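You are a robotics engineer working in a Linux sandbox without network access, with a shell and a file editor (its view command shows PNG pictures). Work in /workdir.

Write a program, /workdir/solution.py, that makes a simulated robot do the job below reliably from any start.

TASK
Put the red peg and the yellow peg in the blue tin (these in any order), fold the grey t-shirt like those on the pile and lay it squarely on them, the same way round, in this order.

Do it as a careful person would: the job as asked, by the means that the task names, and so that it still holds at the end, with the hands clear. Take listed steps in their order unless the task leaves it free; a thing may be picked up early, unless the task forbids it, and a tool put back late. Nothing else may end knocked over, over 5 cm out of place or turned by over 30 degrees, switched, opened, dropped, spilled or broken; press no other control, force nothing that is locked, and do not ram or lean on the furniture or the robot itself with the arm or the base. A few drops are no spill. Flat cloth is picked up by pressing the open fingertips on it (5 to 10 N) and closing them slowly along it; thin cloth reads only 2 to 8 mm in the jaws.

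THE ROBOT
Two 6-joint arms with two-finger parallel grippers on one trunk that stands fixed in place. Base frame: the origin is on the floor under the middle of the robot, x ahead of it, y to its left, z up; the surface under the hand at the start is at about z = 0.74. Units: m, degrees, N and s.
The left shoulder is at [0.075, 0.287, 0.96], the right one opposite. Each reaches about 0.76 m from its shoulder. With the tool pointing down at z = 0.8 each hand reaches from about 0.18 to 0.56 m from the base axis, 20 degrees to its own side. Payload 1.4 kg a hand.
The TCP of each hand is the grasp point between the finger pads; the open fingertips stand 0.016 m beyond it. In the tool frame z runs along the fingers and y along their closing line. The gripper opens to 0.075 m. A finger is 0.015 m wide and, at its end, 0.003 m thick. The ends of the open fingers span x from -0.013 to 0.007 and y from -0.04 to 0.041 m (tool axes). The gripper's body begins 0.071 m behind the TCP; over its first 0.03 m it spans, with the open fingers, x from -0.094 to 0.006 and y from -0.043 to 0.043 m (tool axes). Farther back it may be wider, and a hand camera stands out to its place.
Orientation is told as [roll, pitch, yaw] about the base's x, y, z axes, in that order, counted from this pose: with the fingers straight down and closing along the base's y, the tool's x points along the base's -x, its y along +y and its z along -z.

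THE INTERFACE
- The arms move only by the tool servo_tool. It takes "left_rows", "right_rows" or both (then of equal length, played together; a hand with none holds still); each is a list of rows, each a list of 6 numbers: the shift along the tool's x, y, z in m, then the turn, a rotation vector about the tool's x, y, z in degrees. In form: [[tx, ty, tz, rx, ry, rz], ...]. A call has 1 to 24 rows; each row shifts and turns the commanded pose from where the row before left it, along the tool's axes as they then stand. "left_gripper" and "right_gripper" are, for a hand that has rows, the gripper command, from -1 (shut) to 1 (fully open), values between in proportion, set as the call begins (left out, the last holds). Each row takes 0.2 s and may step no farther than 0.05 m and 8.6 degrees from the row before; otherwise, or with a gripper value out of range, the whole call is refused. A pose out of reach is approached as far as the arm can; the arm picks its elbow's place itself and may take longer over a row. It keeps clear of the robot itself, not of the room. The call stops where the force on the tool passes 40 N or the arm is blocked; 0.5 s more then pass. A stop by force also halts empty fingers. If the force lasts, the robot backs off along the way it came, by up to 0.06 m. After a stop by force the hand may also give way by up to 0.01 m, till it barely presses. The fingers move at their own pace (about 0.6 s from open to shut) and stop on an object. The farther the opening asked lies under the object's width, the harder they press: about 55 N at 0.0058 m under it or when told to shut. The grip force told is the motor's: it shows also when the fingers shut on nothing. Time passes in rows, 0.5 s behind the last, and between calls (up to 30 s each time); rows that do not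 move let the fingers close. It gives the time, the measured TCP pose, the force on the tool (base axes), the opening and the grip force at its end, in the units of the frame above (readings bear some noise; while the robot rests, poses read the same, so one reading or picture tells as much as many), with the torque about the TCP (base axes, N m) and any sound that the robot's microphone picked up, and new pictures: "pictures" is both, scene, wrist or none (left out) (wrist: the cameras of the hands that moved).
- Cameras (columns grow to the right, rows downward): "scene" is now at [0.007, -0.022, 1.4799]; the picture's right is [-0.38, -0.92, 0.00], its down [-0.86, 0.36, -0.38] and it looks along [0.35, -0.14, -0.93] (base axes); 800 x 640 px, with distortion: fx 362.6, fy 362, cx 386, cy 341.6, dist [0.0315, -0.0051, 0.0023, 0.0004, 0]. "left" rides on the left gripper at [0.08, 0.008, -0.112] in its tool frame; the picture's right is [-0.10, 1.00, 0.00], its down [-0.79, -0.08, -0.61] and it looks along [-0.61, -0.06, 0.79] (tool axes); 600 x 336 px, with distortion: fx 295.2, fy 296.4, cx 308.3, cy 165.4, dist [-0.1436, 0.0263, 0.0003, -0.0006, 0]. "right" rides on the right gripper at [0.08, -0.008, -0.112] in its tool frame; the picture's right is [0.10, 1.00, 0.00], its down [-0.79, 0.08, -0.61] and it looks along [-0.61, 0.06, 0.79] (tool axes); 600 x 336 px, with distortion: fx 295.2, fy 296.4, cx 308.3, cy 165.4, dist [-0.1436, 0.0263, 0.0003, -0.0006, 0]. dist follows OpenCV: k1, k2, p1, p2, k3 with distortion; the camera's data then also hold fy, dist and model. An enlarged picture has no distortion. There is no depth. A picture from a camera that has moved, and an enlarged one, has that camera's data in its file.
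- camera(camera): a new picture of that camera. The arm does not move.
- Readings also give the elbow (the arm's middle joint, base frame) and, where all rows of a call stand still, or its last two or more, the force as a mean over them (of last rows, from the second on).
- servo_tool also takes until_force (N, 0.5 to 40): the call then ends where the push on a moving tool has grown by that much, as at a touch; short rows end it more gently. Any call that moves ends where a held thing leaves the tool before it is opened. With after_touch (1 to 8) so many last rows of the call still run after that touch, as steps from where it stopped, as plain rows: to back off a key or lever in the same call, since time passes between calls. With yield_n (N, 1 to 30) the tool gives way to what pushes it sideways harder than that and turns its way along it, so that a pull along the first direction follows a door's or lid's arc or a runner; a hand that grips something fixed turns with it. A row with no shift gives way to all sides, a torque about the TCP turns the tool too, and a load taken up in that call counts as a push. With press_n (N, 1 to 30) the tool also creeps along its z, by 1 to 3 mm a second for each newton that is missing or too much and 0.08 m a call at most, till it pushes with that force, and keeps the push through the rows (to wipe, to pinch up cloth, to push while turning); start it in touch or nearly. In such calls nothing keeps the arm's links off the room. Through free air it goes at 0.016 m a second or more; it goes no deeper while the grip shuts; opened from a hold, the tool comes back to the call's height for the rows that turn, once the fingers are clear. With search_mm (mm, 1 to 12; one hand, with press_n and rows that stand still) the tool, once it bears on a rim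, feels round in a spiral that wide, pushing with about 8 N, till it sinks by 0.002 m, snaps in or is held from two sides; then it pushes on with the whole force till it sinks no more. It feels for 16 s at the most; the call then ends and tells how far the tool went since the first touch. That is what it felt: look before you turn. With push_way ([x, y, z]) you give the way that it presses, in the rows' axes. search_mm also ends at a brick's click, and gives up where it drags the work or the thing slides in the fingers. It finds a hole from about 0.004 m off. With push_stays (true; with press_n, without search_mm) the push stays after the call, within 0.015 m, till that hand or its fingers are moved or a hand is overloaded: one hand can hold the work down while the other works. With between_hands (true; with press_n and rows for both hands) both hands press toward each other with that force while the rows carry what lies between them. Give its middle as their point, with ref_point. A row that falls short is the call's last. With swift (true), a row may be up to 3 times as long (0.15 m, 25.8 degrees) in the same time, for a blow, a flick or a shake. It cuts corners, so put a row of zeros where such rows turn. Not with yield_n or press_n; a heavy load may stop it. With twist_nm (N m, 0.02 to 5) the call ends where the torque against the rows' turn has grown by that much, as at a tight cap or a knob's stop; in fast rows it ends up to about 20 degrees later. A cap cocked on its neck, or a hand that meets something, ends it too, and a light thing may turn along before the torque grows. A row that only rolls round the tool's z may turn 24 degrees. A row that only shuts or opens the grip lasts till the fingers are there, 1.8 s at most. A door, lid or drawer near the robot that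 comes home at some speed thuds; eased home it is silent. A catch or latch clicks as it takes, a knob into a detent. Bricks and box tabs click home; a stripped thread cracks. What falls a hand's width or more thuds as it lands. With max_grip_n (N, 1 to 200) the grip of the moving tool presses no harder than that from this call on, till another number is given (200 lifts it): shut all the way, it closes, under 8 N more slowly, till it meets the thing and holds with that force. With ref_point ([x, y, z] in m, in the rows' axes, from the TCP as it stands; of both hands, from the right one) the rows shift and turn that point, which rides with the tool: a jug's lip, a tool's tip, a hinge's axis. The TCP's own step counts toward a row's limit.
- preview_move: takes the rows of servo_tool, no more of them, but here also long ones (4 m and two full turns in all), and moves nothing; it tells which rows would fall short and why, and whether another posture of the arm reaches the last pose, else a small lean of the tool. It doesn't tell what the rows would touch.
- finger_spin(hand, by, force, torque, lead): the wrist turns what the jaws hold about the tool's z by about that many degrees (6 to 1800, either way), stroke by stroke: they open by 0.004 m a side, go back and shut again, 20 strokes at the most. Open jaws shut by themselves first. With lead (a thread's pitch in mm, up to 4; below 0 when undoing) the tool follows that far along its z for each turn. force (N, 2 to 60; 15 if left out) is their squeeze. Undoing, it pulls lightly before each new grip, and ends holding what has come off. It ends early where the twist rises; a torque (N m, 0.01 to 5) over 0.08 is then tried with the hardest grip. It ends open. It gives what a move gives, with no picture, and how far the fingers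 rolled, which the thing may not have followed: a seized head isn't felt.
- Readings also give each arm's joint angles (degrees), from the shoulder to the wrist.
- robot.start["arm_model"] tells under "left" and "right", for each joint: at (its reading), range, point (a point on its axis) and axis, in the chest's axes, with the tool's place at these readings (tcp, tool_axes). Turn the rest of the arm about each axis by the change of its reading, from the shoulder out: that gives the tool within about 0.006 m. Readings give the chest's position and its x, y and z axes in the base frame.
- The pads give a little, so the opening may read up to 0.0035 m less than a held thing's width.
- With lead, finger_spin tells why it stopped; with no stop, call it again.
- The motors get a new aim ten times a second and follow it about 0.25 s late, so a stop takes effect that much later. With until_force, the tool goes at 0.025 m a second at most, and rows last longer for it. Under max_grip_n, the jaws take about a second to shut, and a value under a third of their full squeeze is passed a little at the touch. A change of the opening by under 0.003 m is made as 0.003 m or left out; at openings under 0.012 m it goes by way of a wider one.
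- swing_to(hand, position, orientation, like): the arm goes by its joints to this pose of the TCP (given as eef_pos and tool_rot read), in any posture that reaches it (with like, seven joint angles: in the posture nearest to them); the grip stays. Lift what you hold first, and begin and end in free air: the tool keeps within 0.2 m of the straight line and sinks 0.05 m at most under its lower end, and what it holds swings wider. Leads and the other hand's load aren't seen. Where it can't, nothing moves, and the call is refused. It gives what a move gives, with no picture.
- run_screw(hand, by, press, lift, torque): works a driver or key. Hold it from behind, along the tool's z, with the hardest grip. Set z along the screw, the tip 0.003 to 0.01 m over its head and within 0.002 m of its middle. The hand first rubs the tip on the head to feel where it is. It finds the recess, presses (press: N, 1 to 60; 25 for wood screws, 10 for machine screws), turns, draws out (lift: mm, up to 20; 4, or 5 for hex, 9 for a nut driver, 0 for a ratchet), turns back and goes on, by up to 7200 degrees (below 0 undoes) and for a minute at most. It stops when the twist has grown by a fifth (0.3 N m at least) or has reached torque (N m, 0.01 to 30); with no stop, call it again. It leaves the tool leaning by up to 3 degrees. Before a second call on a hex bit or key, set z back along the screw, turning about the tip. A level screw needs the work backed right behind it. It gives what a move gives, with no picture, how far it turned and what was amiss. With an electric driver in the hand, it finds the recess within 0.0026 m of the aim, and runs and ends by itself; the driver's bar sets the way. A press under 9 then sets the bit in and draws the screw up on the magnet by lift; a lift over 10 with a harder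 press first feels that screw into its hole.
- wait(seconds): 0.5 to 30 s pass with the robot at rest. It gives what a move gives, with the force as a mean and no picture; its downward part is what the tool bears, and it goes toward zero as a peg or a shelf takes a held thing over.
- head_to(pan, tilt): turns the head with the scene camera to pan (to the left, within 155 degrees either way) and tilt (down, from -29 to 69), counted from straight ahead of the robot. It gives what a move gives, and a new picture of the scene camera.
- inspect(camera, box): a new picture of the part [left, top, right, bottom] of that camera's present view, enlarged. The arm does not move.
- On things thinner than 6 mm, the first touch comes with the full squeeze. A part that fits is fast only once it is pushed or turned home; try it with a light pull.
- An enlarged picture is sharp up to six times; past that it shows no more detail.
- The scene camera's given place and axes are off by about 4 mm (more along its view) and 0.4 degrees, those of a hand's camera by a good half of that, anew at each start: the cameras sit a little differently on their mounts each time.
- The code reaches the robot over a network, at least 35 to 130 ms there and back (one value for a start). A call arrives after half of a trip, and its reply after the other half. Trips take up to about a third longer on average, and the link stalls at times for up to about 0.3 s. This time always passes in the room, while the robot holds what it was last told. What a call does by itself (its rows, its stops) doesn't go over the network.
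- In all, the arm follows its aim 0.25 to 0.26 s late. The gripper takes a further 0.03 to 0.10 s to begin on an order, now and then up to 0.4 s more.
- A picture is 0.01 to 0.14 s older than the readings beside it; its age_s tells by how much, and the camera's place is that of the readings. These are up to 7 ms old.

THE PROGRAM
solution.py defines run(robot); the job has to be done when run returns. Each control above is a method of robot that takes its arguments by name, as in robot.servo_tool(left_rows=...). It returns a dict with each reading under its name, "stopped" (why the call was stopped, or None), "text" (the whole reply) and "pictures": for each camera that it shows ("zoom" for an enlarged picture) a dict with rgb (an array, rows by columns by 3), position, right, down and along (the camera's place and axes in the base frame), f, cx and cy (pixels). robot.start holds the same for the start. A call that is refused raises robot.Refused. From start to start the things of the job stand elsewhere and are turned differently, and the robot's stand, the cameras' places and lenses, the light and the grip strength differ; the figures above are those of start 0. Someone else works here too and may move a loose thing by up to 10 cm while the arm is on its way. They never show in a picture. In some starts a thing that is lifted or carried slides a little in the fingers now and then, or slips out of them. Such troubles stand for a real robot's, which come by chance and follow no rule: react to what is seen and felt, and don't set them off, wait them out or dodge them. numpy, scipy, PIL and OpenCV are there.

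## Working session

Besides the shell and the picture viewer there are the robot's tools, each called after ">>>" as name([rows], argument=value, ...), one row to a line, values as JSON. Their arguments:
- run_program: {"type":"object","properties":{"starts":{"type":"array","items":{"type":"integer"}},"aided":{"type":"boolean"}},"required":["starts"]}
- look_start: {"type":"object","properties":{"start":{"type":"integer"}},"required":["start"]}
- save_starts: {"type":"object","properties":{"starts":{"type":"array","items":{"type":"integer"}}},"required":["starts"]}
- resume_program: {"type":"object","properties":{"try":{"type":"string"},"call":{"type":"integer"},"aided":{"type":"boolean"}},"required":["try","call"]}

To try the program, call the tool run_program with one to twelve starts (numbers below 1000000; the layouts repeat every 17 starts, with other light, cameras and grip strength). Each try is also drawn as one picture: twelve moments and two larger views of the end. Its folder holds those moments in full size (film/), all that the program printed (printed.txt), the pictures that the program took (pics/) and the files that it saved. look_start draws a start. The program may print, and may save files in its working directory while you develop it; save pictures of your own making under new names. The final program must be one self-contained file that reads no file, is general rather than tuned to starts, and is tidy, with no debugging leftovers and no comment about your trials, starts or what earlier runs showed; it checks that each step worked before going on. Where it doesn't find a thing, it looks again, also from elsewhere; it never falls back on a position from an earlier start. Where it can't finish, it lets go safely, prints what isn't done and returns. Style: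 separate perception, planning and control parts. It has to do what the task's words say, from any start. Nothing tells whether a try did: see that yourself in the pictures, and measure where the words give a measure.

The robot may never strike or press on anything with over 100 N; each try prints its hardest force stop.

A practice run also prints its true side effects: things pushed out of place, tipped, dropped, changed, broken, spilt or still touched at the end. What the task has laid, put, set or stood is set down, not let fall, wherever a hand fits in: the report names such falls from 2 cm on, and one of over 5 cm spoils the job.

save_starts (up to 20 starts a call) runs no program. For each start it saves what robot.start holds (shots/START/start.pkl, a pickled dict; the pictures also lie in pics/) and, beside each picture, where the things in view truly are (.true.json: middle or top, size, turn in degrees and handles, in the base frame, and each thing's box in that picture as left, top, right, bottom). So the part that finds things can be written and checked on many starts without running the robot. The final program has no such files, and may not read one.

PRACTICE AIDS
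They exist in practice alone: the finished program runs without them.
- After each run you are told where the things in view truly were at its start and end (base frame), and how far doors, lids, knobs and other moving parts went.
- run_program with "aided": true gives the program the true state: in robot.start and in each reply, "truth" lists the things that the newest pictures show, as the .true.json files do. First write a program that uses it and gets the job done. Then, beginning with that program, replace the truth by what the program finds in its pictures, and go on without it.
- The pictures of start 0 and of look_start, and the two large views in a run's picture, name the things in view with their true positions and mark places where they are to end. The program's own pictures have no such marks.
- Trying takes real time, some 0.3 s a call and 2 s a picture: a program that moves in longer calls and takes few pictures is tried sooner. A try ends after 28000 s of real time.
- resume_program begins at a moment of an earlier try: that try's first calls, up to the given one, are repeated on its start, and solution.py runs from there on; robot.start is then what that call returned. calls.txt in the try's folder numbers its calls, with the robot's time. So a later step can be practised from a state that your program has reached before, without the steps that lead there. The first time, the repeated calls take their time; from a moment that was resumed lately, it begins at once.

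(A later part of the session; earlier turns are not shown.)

```bash
cd /workdir; cat src/1_base.py src/4_act.py
```

```text
"""Put two pegs in a tin, fold a t-shirt like those on a pile and lay it on the pile.

The shirt lies face down with its collar away from the robot. Its sides are folded in and its
shoulders are folded over onto its hem, which leaves it face up. It is then turned round on the
table, slid beside the pile and drawn onto the pile by one corner.

Lengths are in m, angles in degrees and forces in N. A garment's own frame has u towards the
collar and v to the left of that.
"""
import re
from contextlib import suppress
from dataclasses import dataclass

import cv2
import numpy as np
from scipy import ndimage
from scipy.optimize import least_squares
from scipy.spatial.transform import Rotation

# ======================================================================================
# The things and the robot
# ======================================================================================

TABLE = 0.74
LAYER = 0.003                              # one thickness of the shirt
PEG_SIZE = np.array([0.076, 0.02, 0.016])
TIN_INSIDE = np.array([0.104, 0.094])
TIN_WALL, TIN_FLOOR, TIN_RIM = 0.003, 0.744, 0.775
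FOLDED_SIZE = np.array([0.244, 0.215])
HALF_WIDTH = 0.103                         # of the strip that the folded sides leave; it spreads a little
PILE_TOP = 0.781
# The left half of the flat shirt, from the hem's corner round the sleeve to the collar.
HALF_SHIRT = np.array([(0, 0.182), (0.288, 0.182), (0.276, 0.216), (0.376, 0.279),
                       (0.386, 0.273), (0.444, 0.169), (0.481, 0.073), (0.495, 0.057),
                       (0.481, 0.03), (0.477, 0)])
SHIRT_LENGTH = HALF_SHIRT[:, 0].max()
STRIP_SIZE = np.array([HALF_SHIRT[-1, 0], 2 * HALF_WIDTH])

SIDE = {"left": 1, "right": -1}
OTHER = {"left": "right", "right": "left"}
SHOULDER = {hand: np.array([0.06, 0.3 * side, 0.96]) for hand, side in SIDE.items()}
PLATE_FRONT, PLATE_TOP, PLATE_HALF_WIDTH = 0.165, 0.877, 0.49    # the space kept round the arms' plate
FULL_OPENING = 0.075
FINGERTIP = np.array([-0.003, 0, 0.016])   # in the tool frame
TOOL_DOWN = np.diag([-1.0, 1.0, -1.0])


class Setback(Exception):
    """A step did not work."""


class Slip(Setback):
    """Cloth has slipped out of a hand."""


# ======================================================================================
# Geometry
# ======================================================================================

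def wrap(angle, period=360):
    return (angle + period / 2) % period - period / 2


def heading(vector):
    return float(np.degrees(np.arctan2(vector[1], vector[0])))


def direction(angle):
    return np.array([np.cos(np.radians(angle)), np.sin(np.radians(angle))])


def distance(a, b):
    """Distance between two points, seen from above."""
    return float(np.hypot(a[0] - b[0], a[1] - b[1]))


def at_height(points, z):
    points = np.asarray(points, float)[..., :2]
    return np.concatenate([points, np.full(points.shape[:-1] + (1,), z)], axis=-1)


def signed_distance(polygon, points):
    """Distances of points from a polygon's outline, negative inside it."""
    edges = np.roll(polygon, -1, axis=0) - polygon
    spokes = np.reshape(points, (-1, 1, 2)) - polygon
    along = np.clip((spokes * edges).sum(-1) / ((edges ** 2).sum(-1) + 1e-18), 0, 1)
    gaps = np.linalg.norm(spokes - along[..., None] * edges, axis=-1).min(axis=1)
    straddles = (spokes[..., 1] < 0) != (spokes[..., 1] < edges[:, 1])
    leftward = edges[:, 0] * spokes[..., 1] > edges[:, 1] * spokes[..., 0]
    inside = (straddles & (leftward == (edges[:, 1] > 0))).sum(axis=1) % 2 == 1
    return np.where(inside, -gaps, gaps)


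def along_sides(polygon, spacing=0.003):
    """Points all round a polygon."""
    return np.vstack([np.linspace(a, b, 1 + int(distance(a, b) / spacing), endpoint=False)
                      for a, b in zip(polygon, np.roll(polygon, -1, axis=0))])


def robust_fit(misfit, guess, spread, scales):
    """Parameters within about spread of guess that make most of misfit's values small."""
    guess, spread = np.asarray(guess, float), np.asarray(spread, float)
    step = np.zeros(len(guess))
    for scale in scales:
        def residuals(step):
            errors = misfit(guess + step * spread) / scale
            return np.r_[0.6 * np.sign(errors) * np.sqrt(np.log1p(errors ** 2)), step]
        step = least_squares(residuals, step, xtol=1e-4, ftol=1e-4, max_nfev=40).x
    return guess + step * spread


@dataclass(frozen=True)
class Frame:
    """A place and a direction on the table."""
    origin: np.ndarray
    yaw: float

    @property
    def axes(self):
        return np.array([direction(self.yaw), direction(self.yaw + 90)])

    def to_base(self, points):
        return self.origin + np.asarray(points, float) @ self.axes

    def to_own(self, points):
        return (np.asarray(points, float)[..., :2] - self.origin) @ self.axes.T


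@dataclass(frozen=True)
class Box(Frame):
    """A rectangle on the table, with its origin in the middle."""
    size: np.ndarray

    def corner(self, signs):
        return self.to_base(np.multiply(signs, self.size) / 2)

    @property
    def polygon(self):
        return self.corner([(1, 1), (-1, 1), (-1, -1), (1, -1)])


def tool_axes(yaw, tilt=0.0, roll=0.0):
    """The tool's axes. Tilt points the fingers along yaw, roll points them to the left of it."""
    angles = np.stack(np.broadcast_arrays(roll, np.negative(tilt), yaw), axis=-1)
    return Rotation.from_euler("xyz", angles, degrees=True).as_matrix() @ TOOL_DOWN


def tip_offset(axes):
    """From the TCP to the middle of the fingertips, at the height of their lower edge."""
    return axes @ FINGERTIP - 0.01 * np.abs(axes[..., 2, :1]) * [0, 0, 1]


@dataclass(frozen=True)
class Pose:
    """Where a hand's fingertips are and how its tool is turned."""
    tip: np.ndarray
    axes: np.ndarray

    @property
    def tcp(self):
        return self.tip - tip_offset(self.axes)

    @property
    def angles(self):
        """Yaw, tilt and roll."""
        roll, pitch, yaw = Rotation.from_matrix(self.axes @ TOOL_DOWN).as_euler("xyz", degrees=True)
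        return np.array([yaw, -pitch, roll])

    def shifted(self, shift):
        return Pose(self.tip + shift, self.axes)

    def raised(self, height):
        return self.shifted([0, 0, height])

    def turn_to(self, other):
        """The rotation vector, about the tool's axes, that gives the other pose's axes."""
        return Rotation.from_matrix(self.axes.T @ other.axes).as_rotvec(degrees=True)

    def towards(self, other, share):
        turn = Rotation.from_rotvec(self.turn_to(other) * share, degrees=True).as_matrix()
        return Pose(self.tip + (other.tip - self.tip) * share, self.axes @ turn)


def shirt_polygon(folds):
    """The shirt's outline; folds tells, for each side that is folded in, how wide it is at hem and shoulder."""
    def half(fold):
        if fold is None:
            return HALF_SHIRT
        shoulder = np.interp(fold[1], HALF_SHIRT[:3:-1, 1], HALF_SHIRT[:3:-1, 0])
        return np.vstack([(0, fold[0]), (shoulder, fold[1]), HALF_SHIRT[6:]])

    return np.vstack([half(folds.get("left")), half(folds.get("right"))[-2::-1] * [1, -1]])


# ======================================================================================
# Control
# ======================================================================================

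STRAIGHT_UP = np.array([0, 0, 0.008])


class Arms:
    """Moves the hands. Poses are true ones: the readings' known error is allowed for."""

    MOST_ROWS = 24

    def __init__(self, robot):
        self.robot, self.reply = robot, robot.start
        self.error, self.skew = {}, {}      # how each hand is truly shifted and turned from its reading
        self.forget_errors()

    def forget_errors(self):
        for hand in SIDE:
            self.error[hand], self.skew[hand] = np.zeros(3), np.eye(3)

    def reading(self, hand):
        roll, pitch, yaw = self.reply[hand + "_tool_rot"]
        axes = tool_axes(yaw, -pitch, roll)
        return Pose(np.array(self.reply[hand + "_eef_pos"]) + tip_offset(axes), axes)

    def pose(self, hand):
        read = self.reading(hand)
        return Pose(read.tip + self.error[hand] + sag(hand, read.tip), self.skew[hand] @ read.axes)

    def as_read(self, hand, pose):
        return Pose(pose.tip - self.error[hand] - sag(hand, pose.tip), self.skew[hand].T @ pose.axes)

    def poses(self):
        return {hand: self.pose(hand) for hand in SIDE}

    def opening(self, hand):
        return self.reply[hand + "_grip_width"]

    def holds(self, hand):
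        return self.opening(hand) > 0.0004 and self.reply[hand + "_grasp_force"] > 4.5

    def correct(self, hand, error):
        """Take note that the hand is truly off its reading by error (shift, then turn)."""
        self.error[hand] = error[:3] - sag(hand, self.reading(hand).tip)
        self.skew[hand] = Rotation.from_rotvec(error[3:], degrees=True).as_matrix()

    def workable(self, hand, pose):
        """The pose, leant as far as it takes to stay within reach with the readings' error."""
        read = self.as_read(hand, pose)
        read = read.raised(pose.tip[2] - read.tip[2])
        if shortfall(hand, read.tcp, read.axes, GOOD_MARGIN - 3) < 1:
            return pose
        return Pose(pose.tip, self.skew[hand] @ hand_pose(hand, read.tip, *read.angles, level=True).axes)

    def come_to_rest(self):
        """The soft arms swing on after a move, and the readings don't show it."""
        self.reply = self.robot.wait(seconds=0.5)

    def look(self, hand):
        self.come_to_rest()
        return Picture(self.robot.camera(camera=hand)["pictures"][hand])

    def _play(self, rows, grips, **options):
        """Play the rows; tell how many were done before one fell short."""
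        grips = {hand + "_gripper": float(np.clip(2 * width / FULL_OPENING - 1, -1, 1))
                 for hand, width in (grips or {}).items()}
        count = len(next(iter(rows.values())))
        for first in range(0, count, self.MOST_ROWS):
            part = {hand + "_rows": rows[hand][first:first + self.MOST_ROWS] for hand in rows}
            self.reply = self.robot.servo_tool(**part, **grips, **options)
            stopped = self.reply["stopped"]
            if stopped and "left the tool" in stopped:
                return count
            if stopped:
                raise Setback(f"a move was stopped ({stopped})")
            short = re.search(r"as far as the arm can: row (\d+)", self.reply["text"])
            if short:
                return first + int(short.group(1)) - 1
        return count

    def _rows(self, stages, step, turn):
        """The rows from where the hands have got to through the stages, and each row's stage."""
        now = {hand: self.reading(hand) for hand in stages[0]}
        rows, stage_of_row = {hand: [] for hand in now}, []
        for index, stage in enumerate(stages):
            goals = {hand: self.as_read(hand, goal) for hand, goal in stage.items()}
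            count = int(np.ceil(max(max(np.linalg.norm(goal.tcp - now[hand].tcp) / step,
                                        np.linalg.norm(now[hand].turn_to(goal)) / turn, 1)
                                    for hand, goal in goals.items())))
            for hand, goal in goals.items():
                poses = [now[hand].towards(goal, share) for share in np.linspace(0, 1, count + 1)]
                rows[hand] += [np.r_[(b.tcp - a.tcp) @ a.axes, a.turn_to(b)].tolist()
                               for a, b in zip(poses, poses[1:])]
            stage_of_row += [index] * count
            now = goals
        return rows, stage_of_row

    def follow(self, paths, step=0.025, turn=7.0, grips=None, rest=0, must_arrive=True, **options):
        """Move the hands through their poses together; a pose that they can't reach is left out."""
        stages = [dict(zip(paths, goals)) for goals in zip(*paths.values())]
        while stages:
            rows, stage_of_row = self._rows(stages, step, turn)
            done = self._play({hand: rows[hand] + [[0] * 6] * rest for hand in rows}, grips, **options)
            stages = stages[stage_of_row[done] + 1:] if done < len(stage_of_row) else []
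        for hand, path in paths.items():
            if must_arrive and np.linalg.norm(self.pose(hand).tip - path[-1].tip) > 0.04:
                raise Setback(self.reply["stopped"] or f"the {hand} hand did not get where it was sent")

    def go(self, goals, **options):
        self.follow({hand: [goal] for hand, goal in goals.items()}, **options)

    def settle(self, goals, at_rest=False):
        """Take out what the soft joints have left of the way to the goals."""
        if at_rest:
            self.come_to_rest()
        if any(np.linalg.norm(self.pose(hand).tip - goal.tip) > 0.003 for hand, goal in goals.items()):
            self.go(goals)

    def stay(self, hands, rows=1, grips=None, **options):
        self._play({hand: [[0] * 6] * rows for hand in hands}, grips, **options)

    def travel(self, goals, height=TRAVEL_HEIGHT, step=0.04, grips=None):
        paths = {hand: route(hand, self.pose(hand), goal, height) for hand, goal in goals.items()}
        self.follow(paths, step=step, turn=8.0, grips=grips)

    def park(self):
        self.forget_errors()
        away = {hand: pose for hand, pose in PARKED.items()
                if np.linalg.norm(self.pose(hand).tip - pose.tip) > 0.03}
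        if not away:
            return
        try:
            self.travel(away)
        except Setback:
            for hand, pose in away.items():
                self.go({hand: self.pose(hand).shifted([0.02, 0, 0.04])}, must_arrive=False)
                self.travel({hand: pose})

    def pressing(self, hand, force):
        """The options of a call that keeps the hand pressed down."""
        return {"press_n": force, "push_way": (-self.reading(hand).axes[2]).tolist()}

    def touch_down(self, hand, pose, force):
        """Bring the fingertips down on what lies at the pose, till they sink no more."""
        self.go({hand: pose.raised(0.004)}, rest=3, **self.pressing(hand, force))
        for _ in range(4):
            before = self.pose(hand).tip[2]
            self.stay([hand], 2, **self.pressing(hand, force))
            if before - self.pose(hand).tip[2] < 0.003:
                return
        raise Setback(f"the {hand} hand found nothing to press on")

    def pinch(self, hand, pose, opening, ground=TABLE):
        """Press the open fingertips on cloth and close them along it."""
        pose = self.workable(hand, pose)
        self.go({hand: pose.raised(0.016)}, grips={hand: opening}, rest=1)
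        for _ in range(2):
            if distance(self.pose(hand).tip, pose.tip) > 0.004:
                self.go({hand: pose.raised(0.014)}, rest=1)
        self.touch_down(hand, pose, 7)
        self.error[hand][2] += ground + 0.003 - self.pose(hand).tip[2]
        for width in (0.03, 0.012):
            if width < opening - 0.015:
                self.stay([hand], grips={hand: width}, **self.pressing(hand, 7))
        self.stay([hand], grips={hand: 0})

    def carry(self, paths, step=0.02):
        """Take the held cloth along the paths."""
        paths = {hand: [self.workable(hand, pose) for pose in path] for hand, path in paths.items()}
        self.follow(paths, step=step, grips={hand: 0 for hand in paths}, must_arrive=False)
        for hand in paths:
            if not self.holds(hand):
                raise Slip(f"the shirt slipped out of the {hand} hand")
        self.settle({hand: path[-1] for hand, path in paths.items()})

    def rise(self, shifts):
        """Shift the hands a little, each its own way, and lift them clear of the work and of each other."""
        paths = {}
        for hand, shift in shifts.items():
            out = self.pose(hand).shifted(shift)
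            apart = 0.02 * (len(shifts) - 1) * direction(heading(out.tip - self.pose(OTHER[hand]).tip))
            up = hand_pose(hand, out.tip + at_height(apart, 0.06), *out.angles)
            paths[hand] = [within_reach(hand, out), self.workable(hand, up)]
        self.follow(paths, must_arrive=False)

    def let_go(self, aways, opening=0.024):
        """Open the hands and draw them out of the cloth."""
        self.stay(aways, grips={hand: opening for hand in aways})
        self.rise(aways)

    def push_along(self, paths, opening, force=6, step=0.015):
        """Press the open fingertips on folded cloth and take it along the paths over the table."""
        self.travel({hand: path[0].raised(0.025) for hand, path in paths.items()},
                    grips={hand: opening for hand in paths})
        for hand, path in paths.items():
            self.touch_down(hand, path[0], force)
        offsets = {hand: self.pose(hand).tip - path[0].tip for hand, path in paths.items()}
        pressing = self.pressing(*paths, force) if len(paths) == 1 else {"press_n": force}
        self.follow({hand: [pose.shifted(offsets[hand]) for pose in path[1:]] for hand, path in paths.items()},
                    step=step, turn=6.0, must_arrive=False, **pressing)
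        self.rise({hand: STRAIGHT_UP for hand in paths})
```

```bash
cd /workdir; cat src/3_plan.py
```

```text
# ======================================================================================
# Planning
# ======================================================================================

UPPER_ARM, FOREARM, ELBOW_OFFSET = 0.264, 0.2522, 13.8
WRIST_LINK, WRIST_TO_TCP = 0.074, np.array([0.044, 0, 0.1663])
# The outermost points of a hand in its tool frame: its camera, then its body's corners.
HAND_CORNERS = np.array([(x, side * y, z) for x, y, z in
                         ((0.097, 0.01, -0.128), (-0.092, 0.061, -0.061), (0.005, 0.061, -0.059))
                         for side in (-1, 1)])
HAND_CAMERA, CAMERA_RADIUS = np.array([0.08, 0, -0.112]), 0.035
WRIST_ROOM = 0.145          # between a wrist and the other arm
TRAVEL_HEIGHT = 0.85
GOOD_MARGIN = 10


def azimuth(hand, point):
    return heading(np.asarray(point)[:2] - SHOULDER[hand][:2])


def sag(hand, tip):
    """How far a stretched arm hangs below its readings."""
    return np.array([0, 0, -0.03 * max(0.0, distance(tip, SHOULDER[hand]) - 0.3)])


def grid(*ranges):
    return [values.ravel() for values in np.meshgrid(*ranges, indexing="ij")]


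def reach_margin(hand, tcp, axes):
    """The degrees left to the nearest joint stop; 1.7 mm left to full stretch count as one."""
    wrist = tcp - axes @ WRIST_TO_TCP - SHOULDER[hand]
    radius = np.linalg.norm(wrist[..., :2], axis=-1)
    outward = at_height(wrist[..., :2] / radius[..., None], 0)
    fingers, back = axes[..., 2], -axes[..., 0]
    pitch = np.arctan2(-(fingers * outward).sum(-1), -fingers[..., 2])
    sideways = np.arcsin(np.clip(np.cross(outward, fingers)[..., 2], -1, 1))
    ahead = np.cos(pitch)[..., None] * outward - np.sin(pitch)[..., None] * [0, 0, 1]
    roll = np.arctan2((back * np.cross(ahead, fingers)).sum(-1), (back * ahead).sum(-1))
    out, up = radius + WRIST_LINK * np.sin(pitch) - 0.02, wrist[..., 2] + WRIST_LINK * np.cos(pitch)
    span = np.hypot(out, up)

    def angle_between(a, b, opposite):
        return np.arccos(np.clip((a * a + b * b - opposite ** 2) / (2 * a * b), -1, 1))

    shoulder = np.degrees(np.arctan2(out, up) - angle_between(UPPER_ARM, span, FOREARM))
    elbow = 180 - np.degrees(angle_between(UPPER_ARM, FOREARM, span)) + ELBOW_OFFSET
    bend = 180 + np.degrees(pitch) - shoulder - elbow
    return np.min([600 * (UPPER_ARM + FOREARM - span), 175 - elbow, 88 - np.abs(bend),
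                   88 - np.abs(np.degrees(sideways)), 118 - np.abs(np.degrees(roll))], axis=0)


def hand_corners(tcp, axes):
    return tcp[..., None, :] + np.einsum("...ij,kj->...ki", axes, HAND_CORNERS)


def plate_clearance(tcp, axes):
    x, y, z = np.moveaxis(hand_corners(tcp, axes), -1, 0)
    return np.max([x - PLATE_FRONT, z - PLATE_TOP, np.abs(y) - PLATE_HALF_WIDTH], axis=0).min(axis=-1)


def table_clearance(tcp, axes):
    camera = (tcp + axes @ HAND_CAMERA)[..., 2] - CAMERA_RADIUS
    return np.minimum(camera, hand_corners(tcp, axes)[..., 2].min(axis=-1) - 0.012) - TABLE


def shortfall(hand, tcp, axes, margin=GOOD_MARGIN):
    """By how much poses miss being well within reach and clear all round; zero if they don't."""
    clearance = np.minimum(plate_clearance(tcp, axes) - 0.014, table_clearance(tcp, axes))
    return 1.5 * np.maximum(0, margin - reach_margin(hand, tcp, axes)) + 1000 * np.maximum(0, -clearance)


def hand_pose(hand, tip, yaw, tilt, roll=0.0, level=False, partner=None, under=None):
    """The workable pose with the fingertips at tip that is nearest to these angles.

    With level, the roll is kept, so that both fingertips meet the cloth. With partner, the
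    place of the other hand's fingertips, the hand keeps to its own half of the room between.
    With under, the pose of the other hand, the wrist keeps clear of the arm that reaches past.
    """
    tip = np.asarray(tip, float)
    turns, tilts, rolls = grid(np.arange(-45, 46, 5), np.arange(-24, 49, 2),
                               [0] if level else np.arange(-32, 33, 4))
    axes = tool_axes(yaw + turns, tilt + tilts, roll + rolls)
    tcp = tip - tip_offset(axes)
    cost = (turns / 12) ** 2 + (tilts / 12) ** 2 + (rolls / 10) ** 2 + shortfall(hand, tcp, axes)
    if partner is not None:
        across = (hand_corners(tcp, axes) - tip)[..., :2] @ direction(heading(partner[:2] - tip[:2]))
        cost += 1000 * np.maximum(0, across.max(axis=1) + 0.008 - distance(partner, tip) / 2)
    if under is not None:
        arm = Frame(SHOULDER[OTHER[hand]][:2], azimuth(OTHER[hand], under.tcp - under.axes @ WRIST_TO_TCP))
        cost += 1000 * np.maximum(0, WRIST_ROOM - SIDE[hand] * arm.to_own(tcp - axes @ WRIST_TO_TCP)[:, 1])
    return Pose(tip, axes[np.argmin(cost)])


def within_reach(hand, pose):
    """The pose, drawn towards the shoulder and away from the plate as far as needed."""
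    outward = at_height(direction(azimuth(hand, pose.tip)), 0)
    while distance(pose.tip, SHOULDER[hand]) > 0.3 and reach_margin(hand, pose.tcp + 0.01 * outward, pose.axes) < 3:
        pose = pose.shifted(-0.004 * outward)
    while plate_clearance(pose.tcp, pose.axes) < 0.01:
        pose = pose.shifted([0.003, 0, 0.002])
    return pose


def route(hand, start, goal, height=TRAVEL_HEIGHT, steps=8):
    """A way up to a free height, round the shoulder without swinging wide, and down to the goal."""
    def polar(pose):
        bearing = azimuth(hand, pose.tip)
        yaw, tilt, roll = pose.angles
        return np.array([bearing, distance(pose.tip, SHOULDER[hand]), max(pose.tip[2], height),
                         wrap(yaw - bearing), tilt, roll])

    poses, side = [], SIDE[hand]
    widest = max(side * start.tip[1], side * goal.tip[1], 0.45)
    for bearing, radius, z, yaw, tilt, roll in np.linspace(polar(start), polar(goal), steps + 1):
        outward = side * direction(bearing)[1]
        if outward > 0:
            radius = min(radius, (widest - side * SHOULDER[hand][1]) / outward)
        tip = at_height(SHOULDER[hand][:2] + radius * direction(bearing), z)
        poses.append(within_reach(hand, Pose(tip, tool_axes(bearing + yaw, tilt, roll))))
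    return poses + [goal]


# Where the arms hide nothing from the scene camera.
PARKED = {"left": Pose(np.array([0.25, 0.42, 0.985]), tool_axes(20, 10)),
          "right": Pose(np.array([0.07, -0.57, 0.965]), tool_axes(-88, 10))}


# ---------------------------------------------------------------------------- pegs

@dataclass(frozen=True)
class HeldPeg:
    """A peg's middle and its axes (along, across, up), in the tool frame."""
    middle: np.ndarray
    axes: np.ndarray

    @staticmethod
    def taken(peg, ground, pose):
        yaw = pose.angles[0]
        along = direction(yaw + wrap(peg.yaw - yaw, 180))
        lengthwise = at_height(direction(yaw), 0)
        reach = (peg.origin - pose.tcp[:2]) @ along
        middle = reach * lengthwise + [0, 0, ground + PEG_SIZE[2] / 2 - pose.tcp[2]]
        axes = np.array([lengthwise, np.cross([0, 0, 1], lengthwise), [0, 0, 1]])
        return HeldPeg(middle @ pose.axes, axes @ pose.axes)

    @property
    def corners(self):
        signs = np.transpose(grid((-1, 1), (-1, 1), (-1, 1)))
        return self.middle + (signs * PEG_SIZE / 2) @ self.axes

    def slid(self, by):
        return HeldPeg(self.middle + by * self.axes[0], self.axes)


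def plan_peg_grasp(hand, peg, ground, tin, yaw=None):
    """A grasp across the peg; the farther the tin, the flatter, and the nearer to one end.

    With yaw, the hand keeps to that way round if it can.
    """
    far = distance(tin.origin, SHOULDER[hand])
    tilt = np.interp(far, [0.5, 0.6, 0.68], [14, 27, 36])
    from_middle = np.interp(far, [0.6, 0.75], [0, 0.027])
    yaws, tilts, rolls = grid((peg.yaw, peg.yaw + 180), np.arange(0, 61, 2), np.arange(-20, 21, 4))
    axes = tool_axes(yaws, tilts, rolls)
    fingers = axes[:, :, 2]
    beyond = fingers[:, :2] * (PEG_SIZE[2] / 2 - 0.003) / -fingers[:, 2:]
    tips = at_height(peg.origin - from_middle * direction(yaws).T + beyond, ground + 0.003)
    tcp = tips - tip_offset(axes)
    wanted = azimuth(hand, peg.origin) if yaw is None else yaw
    best = np.argmin(((tilts - tilt) / 12) ** 2 + (rolls / 5) ** 2 + (wrap(yaws - wanted) / 60) ** 2
                     + shortfall(hand, tcp, axes) + shortfall(hand, tcp + [0, 0, 0.04], axes, 2))
    return Pose(tips[best], axes[best])


def plan_peg_release(hand, tin, held, lane):
    """The pose that brings the held peg lowest and clearest into the tin, and a pose over it.

    Lane picks the tin's half. The arm keeps well short of full stretch, where it swings.
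    """
    turns, tilts, nearer, aside = grid(np.arange(-45, 46, 5), np.arange(8, 65, 2),
                                       np.arange(0, 0.03, 0.004), np.arange(0, 0.017, 0.004))
    yaws = azimuth(hand, tin.origin) + turns
    axes = tool_axes(yaws, tilts)
    along, across = direction(yaws).T, direction(yaws + 90).T
    spots = tin.origin - nearer[:, None] * along + lane * aside[:, None] * across
    footprint = np.stack([spots + a * PEG_SIZE[0] / 2 * along + b * PEG_SIZE[1] / 2 * across
                          for a in (-1, 1) for b in (-1, 1)], axis=1)
    room = (TIN_INSIDE / 2 - np.abs(tin.to_own(footprint))).min(axis=(1, 2))

    fingers = np.transpose(grid([0.007], [-0.016, 0.016], np.arange(0.016, -0.07, -0.006)))
    tcp = at_height(spots, TIN_FLOOR) - axes @ held.middle
    points = tcp[:, None] + np.einsum("nij,kj->nki", axes, np.vstack([held.corners, fingers]))
    inside = (np.abs(tin.to_own(points)) < TIN_INSIDE / 2 - 0.002).all(axis=-1)
    fall = np.maximum((np.where(inside, TIN_FLOOR, TIN_RIM) + 0.004 - points[..., 2]).max(axis=1),
                      TABLE + 0.011 - hand_corners(tcp, axes)[..., 2].min(axis=-1))
    rise = np.maximum(0, TIN_RIM + 0.014 - fall - points[..., 2].min(axis=1))
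    tcp[:, 2] += fall
    margin = reach_margin(hand, tcp + rise[:, None] * [0, 0, 1], axes)
    best = np.argmax(1000 * (np.minimum(room, 0.013) + 0.25 * aside - 0.15 * fall - np.maximum(0, fall - 0.034))
                     - 1.5 * np.maximum(0, 6 - margin) - 0.2 * np.maximum(0, 18 - margin))
    pose, ahead = Pose(tcp[best] + tip_offset(axes[best]), axes[best]), at_height(along[best], 0)
    return pose.shifted(-0.004 * ahead), pose.shifted(0.001 * ahead).raised(rise[best])


def plan_tin_lookout(hand, tin, release):
    """A pose over the tin's near side from which the hand's camera sees the tin round the fingers."""
    yaw, tilt, _ = release.angles
    back = min(0.05 * np.tan(np.radians(min(tilt + 30, 80))), 0.125)
    return hand_pose(hand, at_height(tin.origin - back * direction(yaw), TIN_RIM + 0.035), yaw, tilt - 3)


# ---------------------------------------------------------------------------- folding

# Where the sides are pinched, in the shirt's frame (left side).
SLEEVE_GRIP, HEM_GRIP = np.array([0.371, 0.268]), np.array([0.028, 0.173])
SIDE_OPENING, SHOULDER_OPENING, CORNER_OPENING = 0.034, 0.036, 0.055
SHOULDER_REACH = 0.6        # the x up to which the hands can take the shoulders


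def plan_work_place(shirt, tin):
    """Where the shirt is to lie for folding: each hand reaches the hem's other corner squarely.

    The collar is swung to the right to keep the tin clear; the farther, the less room is asked.
    """
    right_hem = np.array([max(PLATE_FRONT + 0.07, shirt.origin[0] + 0.008), -0.138])
    swept = Box(np.array([SHIRT_LENGTH / 2 - 0.01, -0.2]), 0, np.array([SHIRT_LENGTH - 0.02, 0.4 + FOLDED_SIZE[1]]))
    for yaw in range(-3, -25, -1):
        place = Frame(right_hem - Frame(np.zeros(2), yaw).to_base(HEM_GRIP * [1, -1]), yaw)
        if signed_distance(swept.polygon, place.to_own(tin_shell(tin))).min() > 0.04 + 0.0008 * yaw:
            break
    return place


def plan_straightening(shirt):
    """Where the half-folded shirt is drawn to by its right side: away from the tin, and straight."""
    pivot = np.array([SLEEVE_GRIP[0], 0])
    return Frame(shirt.to_base(pivot - [0, 0.03]) - pivot, 0.0)


def hanging_loss(height, tautness=0.12):
    """How much nearer than its length a dragged cloth's edge is when it is held that high."""
    length = np.sqrt(height ** 2 + 2 * tautness * height)
    return length - tautness * np.arcsinh(length / tautness)


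def inward_way(pinch, polygon):
    """The way along a pinch's closing line that leads onto the cloth with that outline."""
    way = direction(pinch.angles[0] + 90)
    behind, ahead = signed_distance(polygon, [pinch.tip[:2] - 0.025 * way, pinch.tip[:2] + 0.025 * way])
    return way if ahead < behind else -way


def held_spot(frame, pinch, opening, polygon):
    """The spot that a pinch holds, in a frame: what lay under the finger farther in on the cloth."""
    return frame.to_own(pinch.tip[:2] + opening / 2 * inward_way(pinch, polygon))


def leant(pinch, inward, lean):
    """The pinch, leant on its outer finger."""
    yaw, tilt, roll = pinch.angles
    return Pose(pinch.tip, tool_axes(yaw, tilt, roll + lean * np.sign(direction(yaw + 90) @ inward)))


def hand_path(hand, tips, first, last, shares=None, under=None):
    """Poses through tips; shares tell how far the hand's angles have gone over from first to last."""
    shares = shares or np.linspace(0, 1, len(tips) + 1)[1:]
    return [hand_pose(hand, tip, *np.add(first, share * np.subtract(last, first)), under=other)
            for tip, share, other in zip(tips, shares, under or [None] * len(tips))]


def plan_lookout(hand, pinch, height=0.04):
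    """A pose over a pinch from which the hand's camera sees the spot beyond the fingertips."""
    yaw, tilt, _ = pinch.angles
    ahead = max(0, 0.025 - height * np.tan(np.radians(min(tilt + 32, 80))))
    return within_reach(hand, pinch.shifted(at_height(ahead * direction(yaw), height)))


def side_angles(angles, side, frame):
    """A hand's angles, given for a frame's left side, as they are on that side."""
    return np.multiply(angles, [SIDE[side], 1, SIDE[side]]) + [frame.yaw, 0, 0]


@dataclass(frozen=True)
class SideHold:
    """How a hand carries its part of the shirt's left side."""
    grip: np.ndarray    # where it pinches
    height: float       # while it drags the shirt
    loss: float         # how much nearer than its length the cloth then is
    tautening: float    # how far it is shifted towards the collar
    pinching: tuple     # its angles as it pinches,
    dragging: tuple     # while it drags
    laying: tuple       # and as it lays the side down
    way_over: tuple     # (past the fold, height) in lengths of the flap, and the share of its turn


# The hem's flap is short and stiff: it is lifted till it hangs, and then lowered from above.
HEM_HOLD = SideHold(HEM_GRIP, 0.04, 0.004, 0.002, (0, -25, 0), (5, -10, 30), (5, -12, 38),
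                    ((0, 1, 0.6), (0.5, 1.3, 1), (0.9, 0.75, 1), (1, 0, 1)))
SLEEVE_HOLD = SideHold(SLEEVE_GRIP, 0.115, 0.021, 0.005, (-18, 22, 0), (-5, 28, 0), (-30, 40, 0),
                       ((0, 0.87, 0.25), (0.5, 0.75, 0.5), (0.87, 0.43, 0.75), (0.985, 0.15, 1)))
SIDE_HOLDS = {side: {OTHER[side]: HEM_HOLD, side: SLEEVE_HOLD} for side in SIDE}
LAYING_HEIGHT = 0.023


def plan_side_pinches(shirt, side):
    """The pinches on a side of the shirt: the other side's hand at the hem, its own at the sleeve."""
    return {hand: hand_pose(hand, at_height(shirt.to_base(hold.grip * [1, SIDE[side]]), TABLE),
                            *side_angles(hold.pinching, side, shirt), level=True)
            for hand, hold in SIDE_HOLDS[side].items()}


def side_paths(side, tips, first, last, shares):
    """Both hands' paths along a side; the hand at the hem keeps clear of the arm that reaches past."""
    paths = {}
    for hand in (side, OTHER[side]):
        paths[hand] = hand_path(hand, tips[hand], first[hand], last[hand], shares.get(hand), paths.get(side))
    return paths


def pinched_spots(shirt, side, pinches):
    """The spots of a side, in the shirt's frame, that these pinches take."""
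    polygon = shirt.to_base(shirt_polygon({}))
    return {hand: held_spot(shirt, pinches[hand], SIDE_OPENING, polygon) + [hold.tautening, 0]
            for hand, hold in SIDE_HOLDS[side].items()}


def dragged_spots(shirt, side, spots, poses):
    """Those spots, checked by where the hands are once the cloth is taut; in doubt, the flap is short."""
    checked = {}
    for hand, hold in SIDE_HOLDS[side].items():
        (u, v), (hand_u, hand_v) = spots[hand], shirt.to_own(poses[hand].tip)
        doubt = abs(hand_v + SIDE[side] * hold.loss - v)
        checked[hand] = np.array([(u + hand_u) / 2, v - SIDE[side] * doubt])
    return checked


def plan_side_drag(shirt, place, side, pinches):
    """Lift a side and drag the shirt to its place by it."""
    sign, holds, tips = SIDE[side], SIDE_HOLDS[side], {}
    for hand, spot in pinched_spots(shirt, side, pinches).items():
        hold = holds[hand]
        start = pinches[hand].tip[:2] - sign * hanging_loss(hold.height) * shirt.axes[1]
        end = place.to_base(spot - [0, sign * 1.3 * hold.loss])
        tips[hand] = at_height(np.linspace(start, end, 3), TABLE + hold.height)
    return side_paths(side, tips, {hand: pose.angles for hand, pose in pinches.items()},
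                      {hand: side_angles(hold.dragging, side, place) for hand, hold in holds.items()}, {})


def plan_side_fold(shirt, side, spots, widths):
    """Take the held spots over, so that the side is left a little wider than widths (hem, shoulder)."""
    sign, holds, tips = SIDE[side], SIDE_HOLDS[side], {}
    for (hand, hold), width in zip(holds.items(), widths + 0.008):
        flap = sign * spots[hand][1] - width
        tips[hand] = [at_height(shirt.to_base([spots[hand][0], sign * (width - past * flap)]),
                                TABLE + max(LAYING_HEIGHT, 0.006 + up * flap)) for past, up, _ in hold.way_over]
    return side_paths(side, tips, {hand: side_angles(hold.dragging, side, shirt) for hand, hold in holds.items()},
                      {hand: side_angles(hold.laying, side, shirt) for hand, hold in holds.items()},
                      {hand: [share for _, _, share in hold.way_over] for hand, hold in holds.items()})


def plan_right_widths(left):
    """At the hem the right side makes up for the left one; at the shoulder it keeps the collar in the middle."""
    return HALF_WIDTH + np.array([-0.3, 0.3]) * np.clip(left - HALF_WIDTH, -0.02, 0.02) - [0, 0.006]


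def plan_drawing_in(poses, inward, excess):
    """Draw a laid flap farther over, by each hand as far as the fold lies too far out there."""
    paths = {}
    for hand, too_far in excess.items():
        too_far = np.clip(too_far, 0, 0.02)
        shift = at_height(2 * too_far * inward, 0)
        paths[hand] = [poses[hand].shifted(0.6 * shift).raised(too_far), poses[hand].shifted(shift)]
    return paths


def nearest_on(path, pose):
    return int(np.argmin([np.linalg.norm(waypoint.tip - pose.tip) for waypoint in path]))


def plan_laying_out(hand, lifted, outward):
    """The pose that lays cloth out flat again, which a hand has dragged that high."""
    tip = lifted.tip[:2] + hanging_loss(max(0, lifted.tip[2] - TABLE)) * outward
    return within_reach(hand, hand_pose(hand, at_height(tip, TABLE + 0.012), *lifted.angles[:2]))


def plan_pull_nearer(strip, outline):
    """The right hand's stroke, near the hem, that brings the shoulders within reach; None if they are."""
    corners = shoulder_corners(strip, outline)
    shift = max(np.mean([corner[0] for corner in corners.values()]) - SHOULDER_REACH,
                *(distance(corner, SHOULDER[hand]) - SHOULDER_REACH - 0.03 for hand, corner in corners.items()))
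    if shift < 0.015:
        return None
    shift = np.array([-shift - 0.008, 0])
    hem = strip.corner((-1, 0))
    start = hem + max(0.06, PLATE_FRONT + 0.075 - shift[0] - hem[0]) * strip.axes[0]
    end = hand_pose("right", at_height(start + shift, TABLE + 0.006), strip.yaw, -10, level=True)
    return {"right": [end.shifted(at_height(-shift, 0)), end]}


def shoulder_corners(strip, outline):
    return {hand: outline.extreme(direction(strip.yaw + 55 * side)) for hand, side in SIDE.items()}


def edge_pinch(hand, point, outward, tilt, inside=0.012, lean=7, partner=None):
    """A pinch over a thick edge: one finger on the table outside it and one on the cloth."""
    bearing = azimuth(hand, point)
    yaw = bearing + wrap(heading(outward) + 90 - bearing, 180)
    outer_finger = np.sign(direction(yaw + 90) @ outward)
    tip = at_height(point - inside * outward, TABLE + 0.008)
    return hand_pose(hand, tip, yaw, tilt, -lean * outer_finger, level=True, partner=partner)


def plan_both_hands(frame, profile, half_span, angles):
    """Paths side by side along a frame's u. By waypoint, profile tells u, the height and how far
    the left and the right hand are shifted along v, and angles tells the left hand's."""
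    paths = {hand: [] for hand in SIDE}
    for (u, height, left, right), lean in zip(profile, angles):
        tips = {"left": frame.to_base([u, left + half_span]), "right": frame.to_base([u, right - half_span])}
        for hand, path in paths.items():
            path.append(hand_pose(hand, at_height(tips[hand], TABLE + height), *side_angles(lean, hand, frame),
                                  partner=tips[OTHER[hand]]))
    return paths


class ShoulderFold:
    """Lift the shoulders, which draws the hem away from the robot, and lay them on the hem.

    The right sleeve lies uppermost and may swing open as it hangs. The right hand is drawn in
    meanwhile, so that this sleeve comes down well inside the strip. The shoulders are laid a
    little to the right, as the top layer shifts the other way when it is drawn onto the pile.
    """

    HEIGHT = 0.22
    LENGTH = 0.232                                      # from hem to fold, with the collar on the hem
    FROM_SIDE, FROM_END = 0.025, 0.012                  # how far inside its corner a shoulder is pinched
    HANGING, LAYING = (-70, 30, 8), (-90, 25, 18)       # the left hand's angles
    TURN = (0, 0, 0.2, 0.7, 1)                          # the share of the turn between them, on the way over
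    LIFT = ((-0.01, 0.05, 0, 0), (-0.005, 0.14, 0, 0), (0.01, HEIGHT, 0, 0))
    OVER = ((0.2, 0.195, -0.002, 0.03), (0.13, 0.15, -0.003, 0.036), (0.07, 0.1, -0.006, 0.019),
            (0.02, 0.05, -0.009, -0.002), (-0.006, 0.02, -0.009, -0.009))

    def __init__(self, strip, outline):
        corners = shoulder_corners(strip, outline)
        self.pinches = {hand: edge_pinch(hand, corners[hand] - self.FROM_SIDE * side * strip.axes[1],
                                         direction(strip.yaw + 17 * side), 25, self.FROM_END, 2, corners[OTHER[hand]])
                        for hand, side in SIDE.items()}
        self.lane = Frame(np.mean([pose.tip[:2] for pose in self.pinches.values()], axis=0), strip.yaw)
        held = np.array([held_spot(self.lane, pose, SHOULDER_OPENING, outline.contour) for pose in self.pinches.values()])
        collar = self.lane.to_own([outline.extreme(direction(strip.yaw + 12 * side)) for side in SIDE.values()])
        self.collar = collar.mean(axis=0) - held.mean(axis=0)
        self.half_span = distance(*held) / 2 + 0.005

    def lift(self):
        first = np.mean([(pose.angles - [self.lane.yaw, 0, 0]) * [SIDE[hand], 1, SIDE[hand]]
                         for hand, pose in self.pinches.items()], axis=0)
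        return plan_both_hands(self.lane, self.LIFT, self.half_span, np.linspace(first, self.HANGING, 4)[1:])

    def hem_when_lifted(self):
        u = 0.01 + self.collar[0] - SHIRT_LENGTH + hanging_loss(self.HEIGHT, 0.06)
        return Frame(self.lane.to_base([u, 0]), self.lane.yaw)

    def over(self, hem):
        """The way over; it ends a little short, and aside so that collar and shoulders share any offset."""
        end = Frame(hem.to_base([self.collar[0] + 0.002, -np.clip(self.collar[1] / 2, -0.01, 0.01)]), hem.yaw)
        angles = [np.add(self.HANGING, share * np.subtract(self.LAYING, self.HANGING)) for share in self.TURN]
        return plan_both_hands(end, self.OVER, self.half_span, angles)


def plan_turning_stroke(bundle, goal):
    """Both hands' poses as they press near opposite corners and turn the bundle to goal."""
    turn = goal.yaw - bundle.yaw
    way = [Frame(origin, bundle.yaw + turn * share)
           for origin, share in zip(np.linspace(bundle.origin, goal.origin, 5), np.linspace(0, 1, 5))]
    spots = np.transpose(grid((-1, 1), (-1, 1))) * (bundle.size / 2 - [0.045, 0.035])
    left = max(spots, key=lambda spot: way[2].to_base(spot)[1])
    paths = {}
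    for hand, spot in (("left", left), ("right", -left)):
        yaw = azimuth(hand, way[2].to_base(spot)) - way[2].yaw
        paths[hand] = [hand_pose(hand, at_height(place.to_base(spot * spread), TABLE + 0.012), yaw + place.yaw, 10,
                                 partner=place.to_base(-spot))
                       for place, spread in zip(way, (1, 1.03, 1.04, 1.04, 1.04))]
    return paths


def plan_slide(hand, bundle, goal):
    """A stroke that takes the bundle to goal: pressed on ahead of its middle, it trails straight."""
    way = heading(goal.origin - bundle.origin)
    lever = np.clip(0.66 - distance(goal.origin, SHOULDER[hand]), 0.035, 0.065) * direction(way - goal.yaw)
    start, end = bundle.to_base(lever), goal.to_base(lever) + 0.012 * direction(way)
    yaw = azimuth(hand, end) + wrap(way + 90 - azimuth(hand, end), 180)
    yaw, tilt, _ = hand_pose(hand, at_height(end, TABLE + 0.04), yaw, 10, level=True).angles
    return {hand: [hand_pose(hand, at_height(tip, TABLE + 0.015), yaw + turn, tilt, level=True)
                   for tip, turn in zip(np.linspace(start, end, 3), np.linspace(wrap(bundle.yaw - goal.yaw), 0, 3))]}


def plan_place_beside(pile):
    """Where the bundle's diagonal is in line with the pile's."""
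    return Box(pile.to_base(FOLDED_SIZE + 0.012), pile.yaw, FOLDED_SIZE)


class DrawingOn:
    """Draw the bundle onto the pile by its near corner, and steer it so that it comes to trail square."""

    HAND = "right"
    STATIONS = ((0.21, 0.054), (0.105, 0.085), (0.035, 0.085))  # the way left, and the height over the pile
    CLIMBING_TURN = -3.5                                        # as the bundle rides up the pile's corner

    def __init__(self, bundle, outline, pile):
        outward = direction(heading(bundle.corner((-1, -1)) - bundle.origin))
        self.pinch = edge_pinch(self.HAND, outline.extreme(outward), outward, 10)
        held = held_spot(bundle, self.pinch, CORNER_OPENING, outline.contour)
        self.lever = held - bundle.to_own(outline.middle)
        self.diagonal = bundle.to_own(outline.extreme(-outward)) - held
        self.inertia = (bundle.size ** 2).sum() / 12 + self.lever @ self.lever
        self.pull = direction(pile.yaw + heading(self.lever))
        springing = 0.125 * (distance(self.pinch.tip, SHOULDER[self.HAND]) - 0.48)  # as the arm's stretch eases
        self.end = pile.to_base(held - [0.013 + (pile.size[0] - bundle.size[0]) / 4, 0.012]) + springing * self.pull
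        self.angles = (heading(self.pull) + 90, 25, 8)
        self.wanted_yaw = pile.yaw - self.CLIMBING_TURN
        self.held = Frame(bundle.to_base(held), bundle.yaw)     # the held spot, with the bundle's yaw

    def trailed(self, way):
        """The bundle's yaw once the held spot has gone on through these places."""
        yaw = self.held.yaw
        for step in np.repeat(np.diff([self.held.origin, *way], axis=0) / 10, 10, axis=0):
            arm = Frame(np.zeros(2), yaw).to_base(self.lever)
            yaw += np.degrees((arm[0] * step[1] - arm[1] * step[0]) / self.inertia)
        return yaw

    @property
    def trailing_corner(self):
        return self.held.to_base(self.diagonal)

    def observe(self, corner):
        self.held = Frame(self.held.origin, heading(corner - self.held.origin) - heading(self.diagonal))

    def lift(self):
        tip = at_height(self.pinch.tip[:2] + 0.02 * self.pull, PILE_TOP + 0.022)
        return hand_path(self.HAND, [tip], self.pinch.angles, self.angles, [0.2])

    def steer(self, way_left, height):
        """On to a station, as far to one side as it takes for the bundle to arrive square."""
        lane, room = Frame(self.end, heading(self.pull)), min(0.04, 0.012 + way_left / 5)
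        place = min((lane.to_base([-way_left, aside]) for aside in np.linspace(-room, room, 21)),
                    key=lambda place: abs(wrap(self.trailed([place, self.end]) - self.wanted_yaw)))
        self.held = Frame(place, self.trailed([place]))
        return hand_path(self.HAND, [at_height(place, PILE_TOP + height)], self.pinch.angles, self.angles,
                         [0.85 - 2 * way_left])

    def lay_down(self):
        tips = [at_height(self.end + ahead * self.pull, PILE_TOP + height) for ahead, height in ((-0.01, 0.07), (0.003, 0.02))]
        return hand_path(self.HAND, tips, self.pinch.angles, self.angles, [0.85, 1])
```

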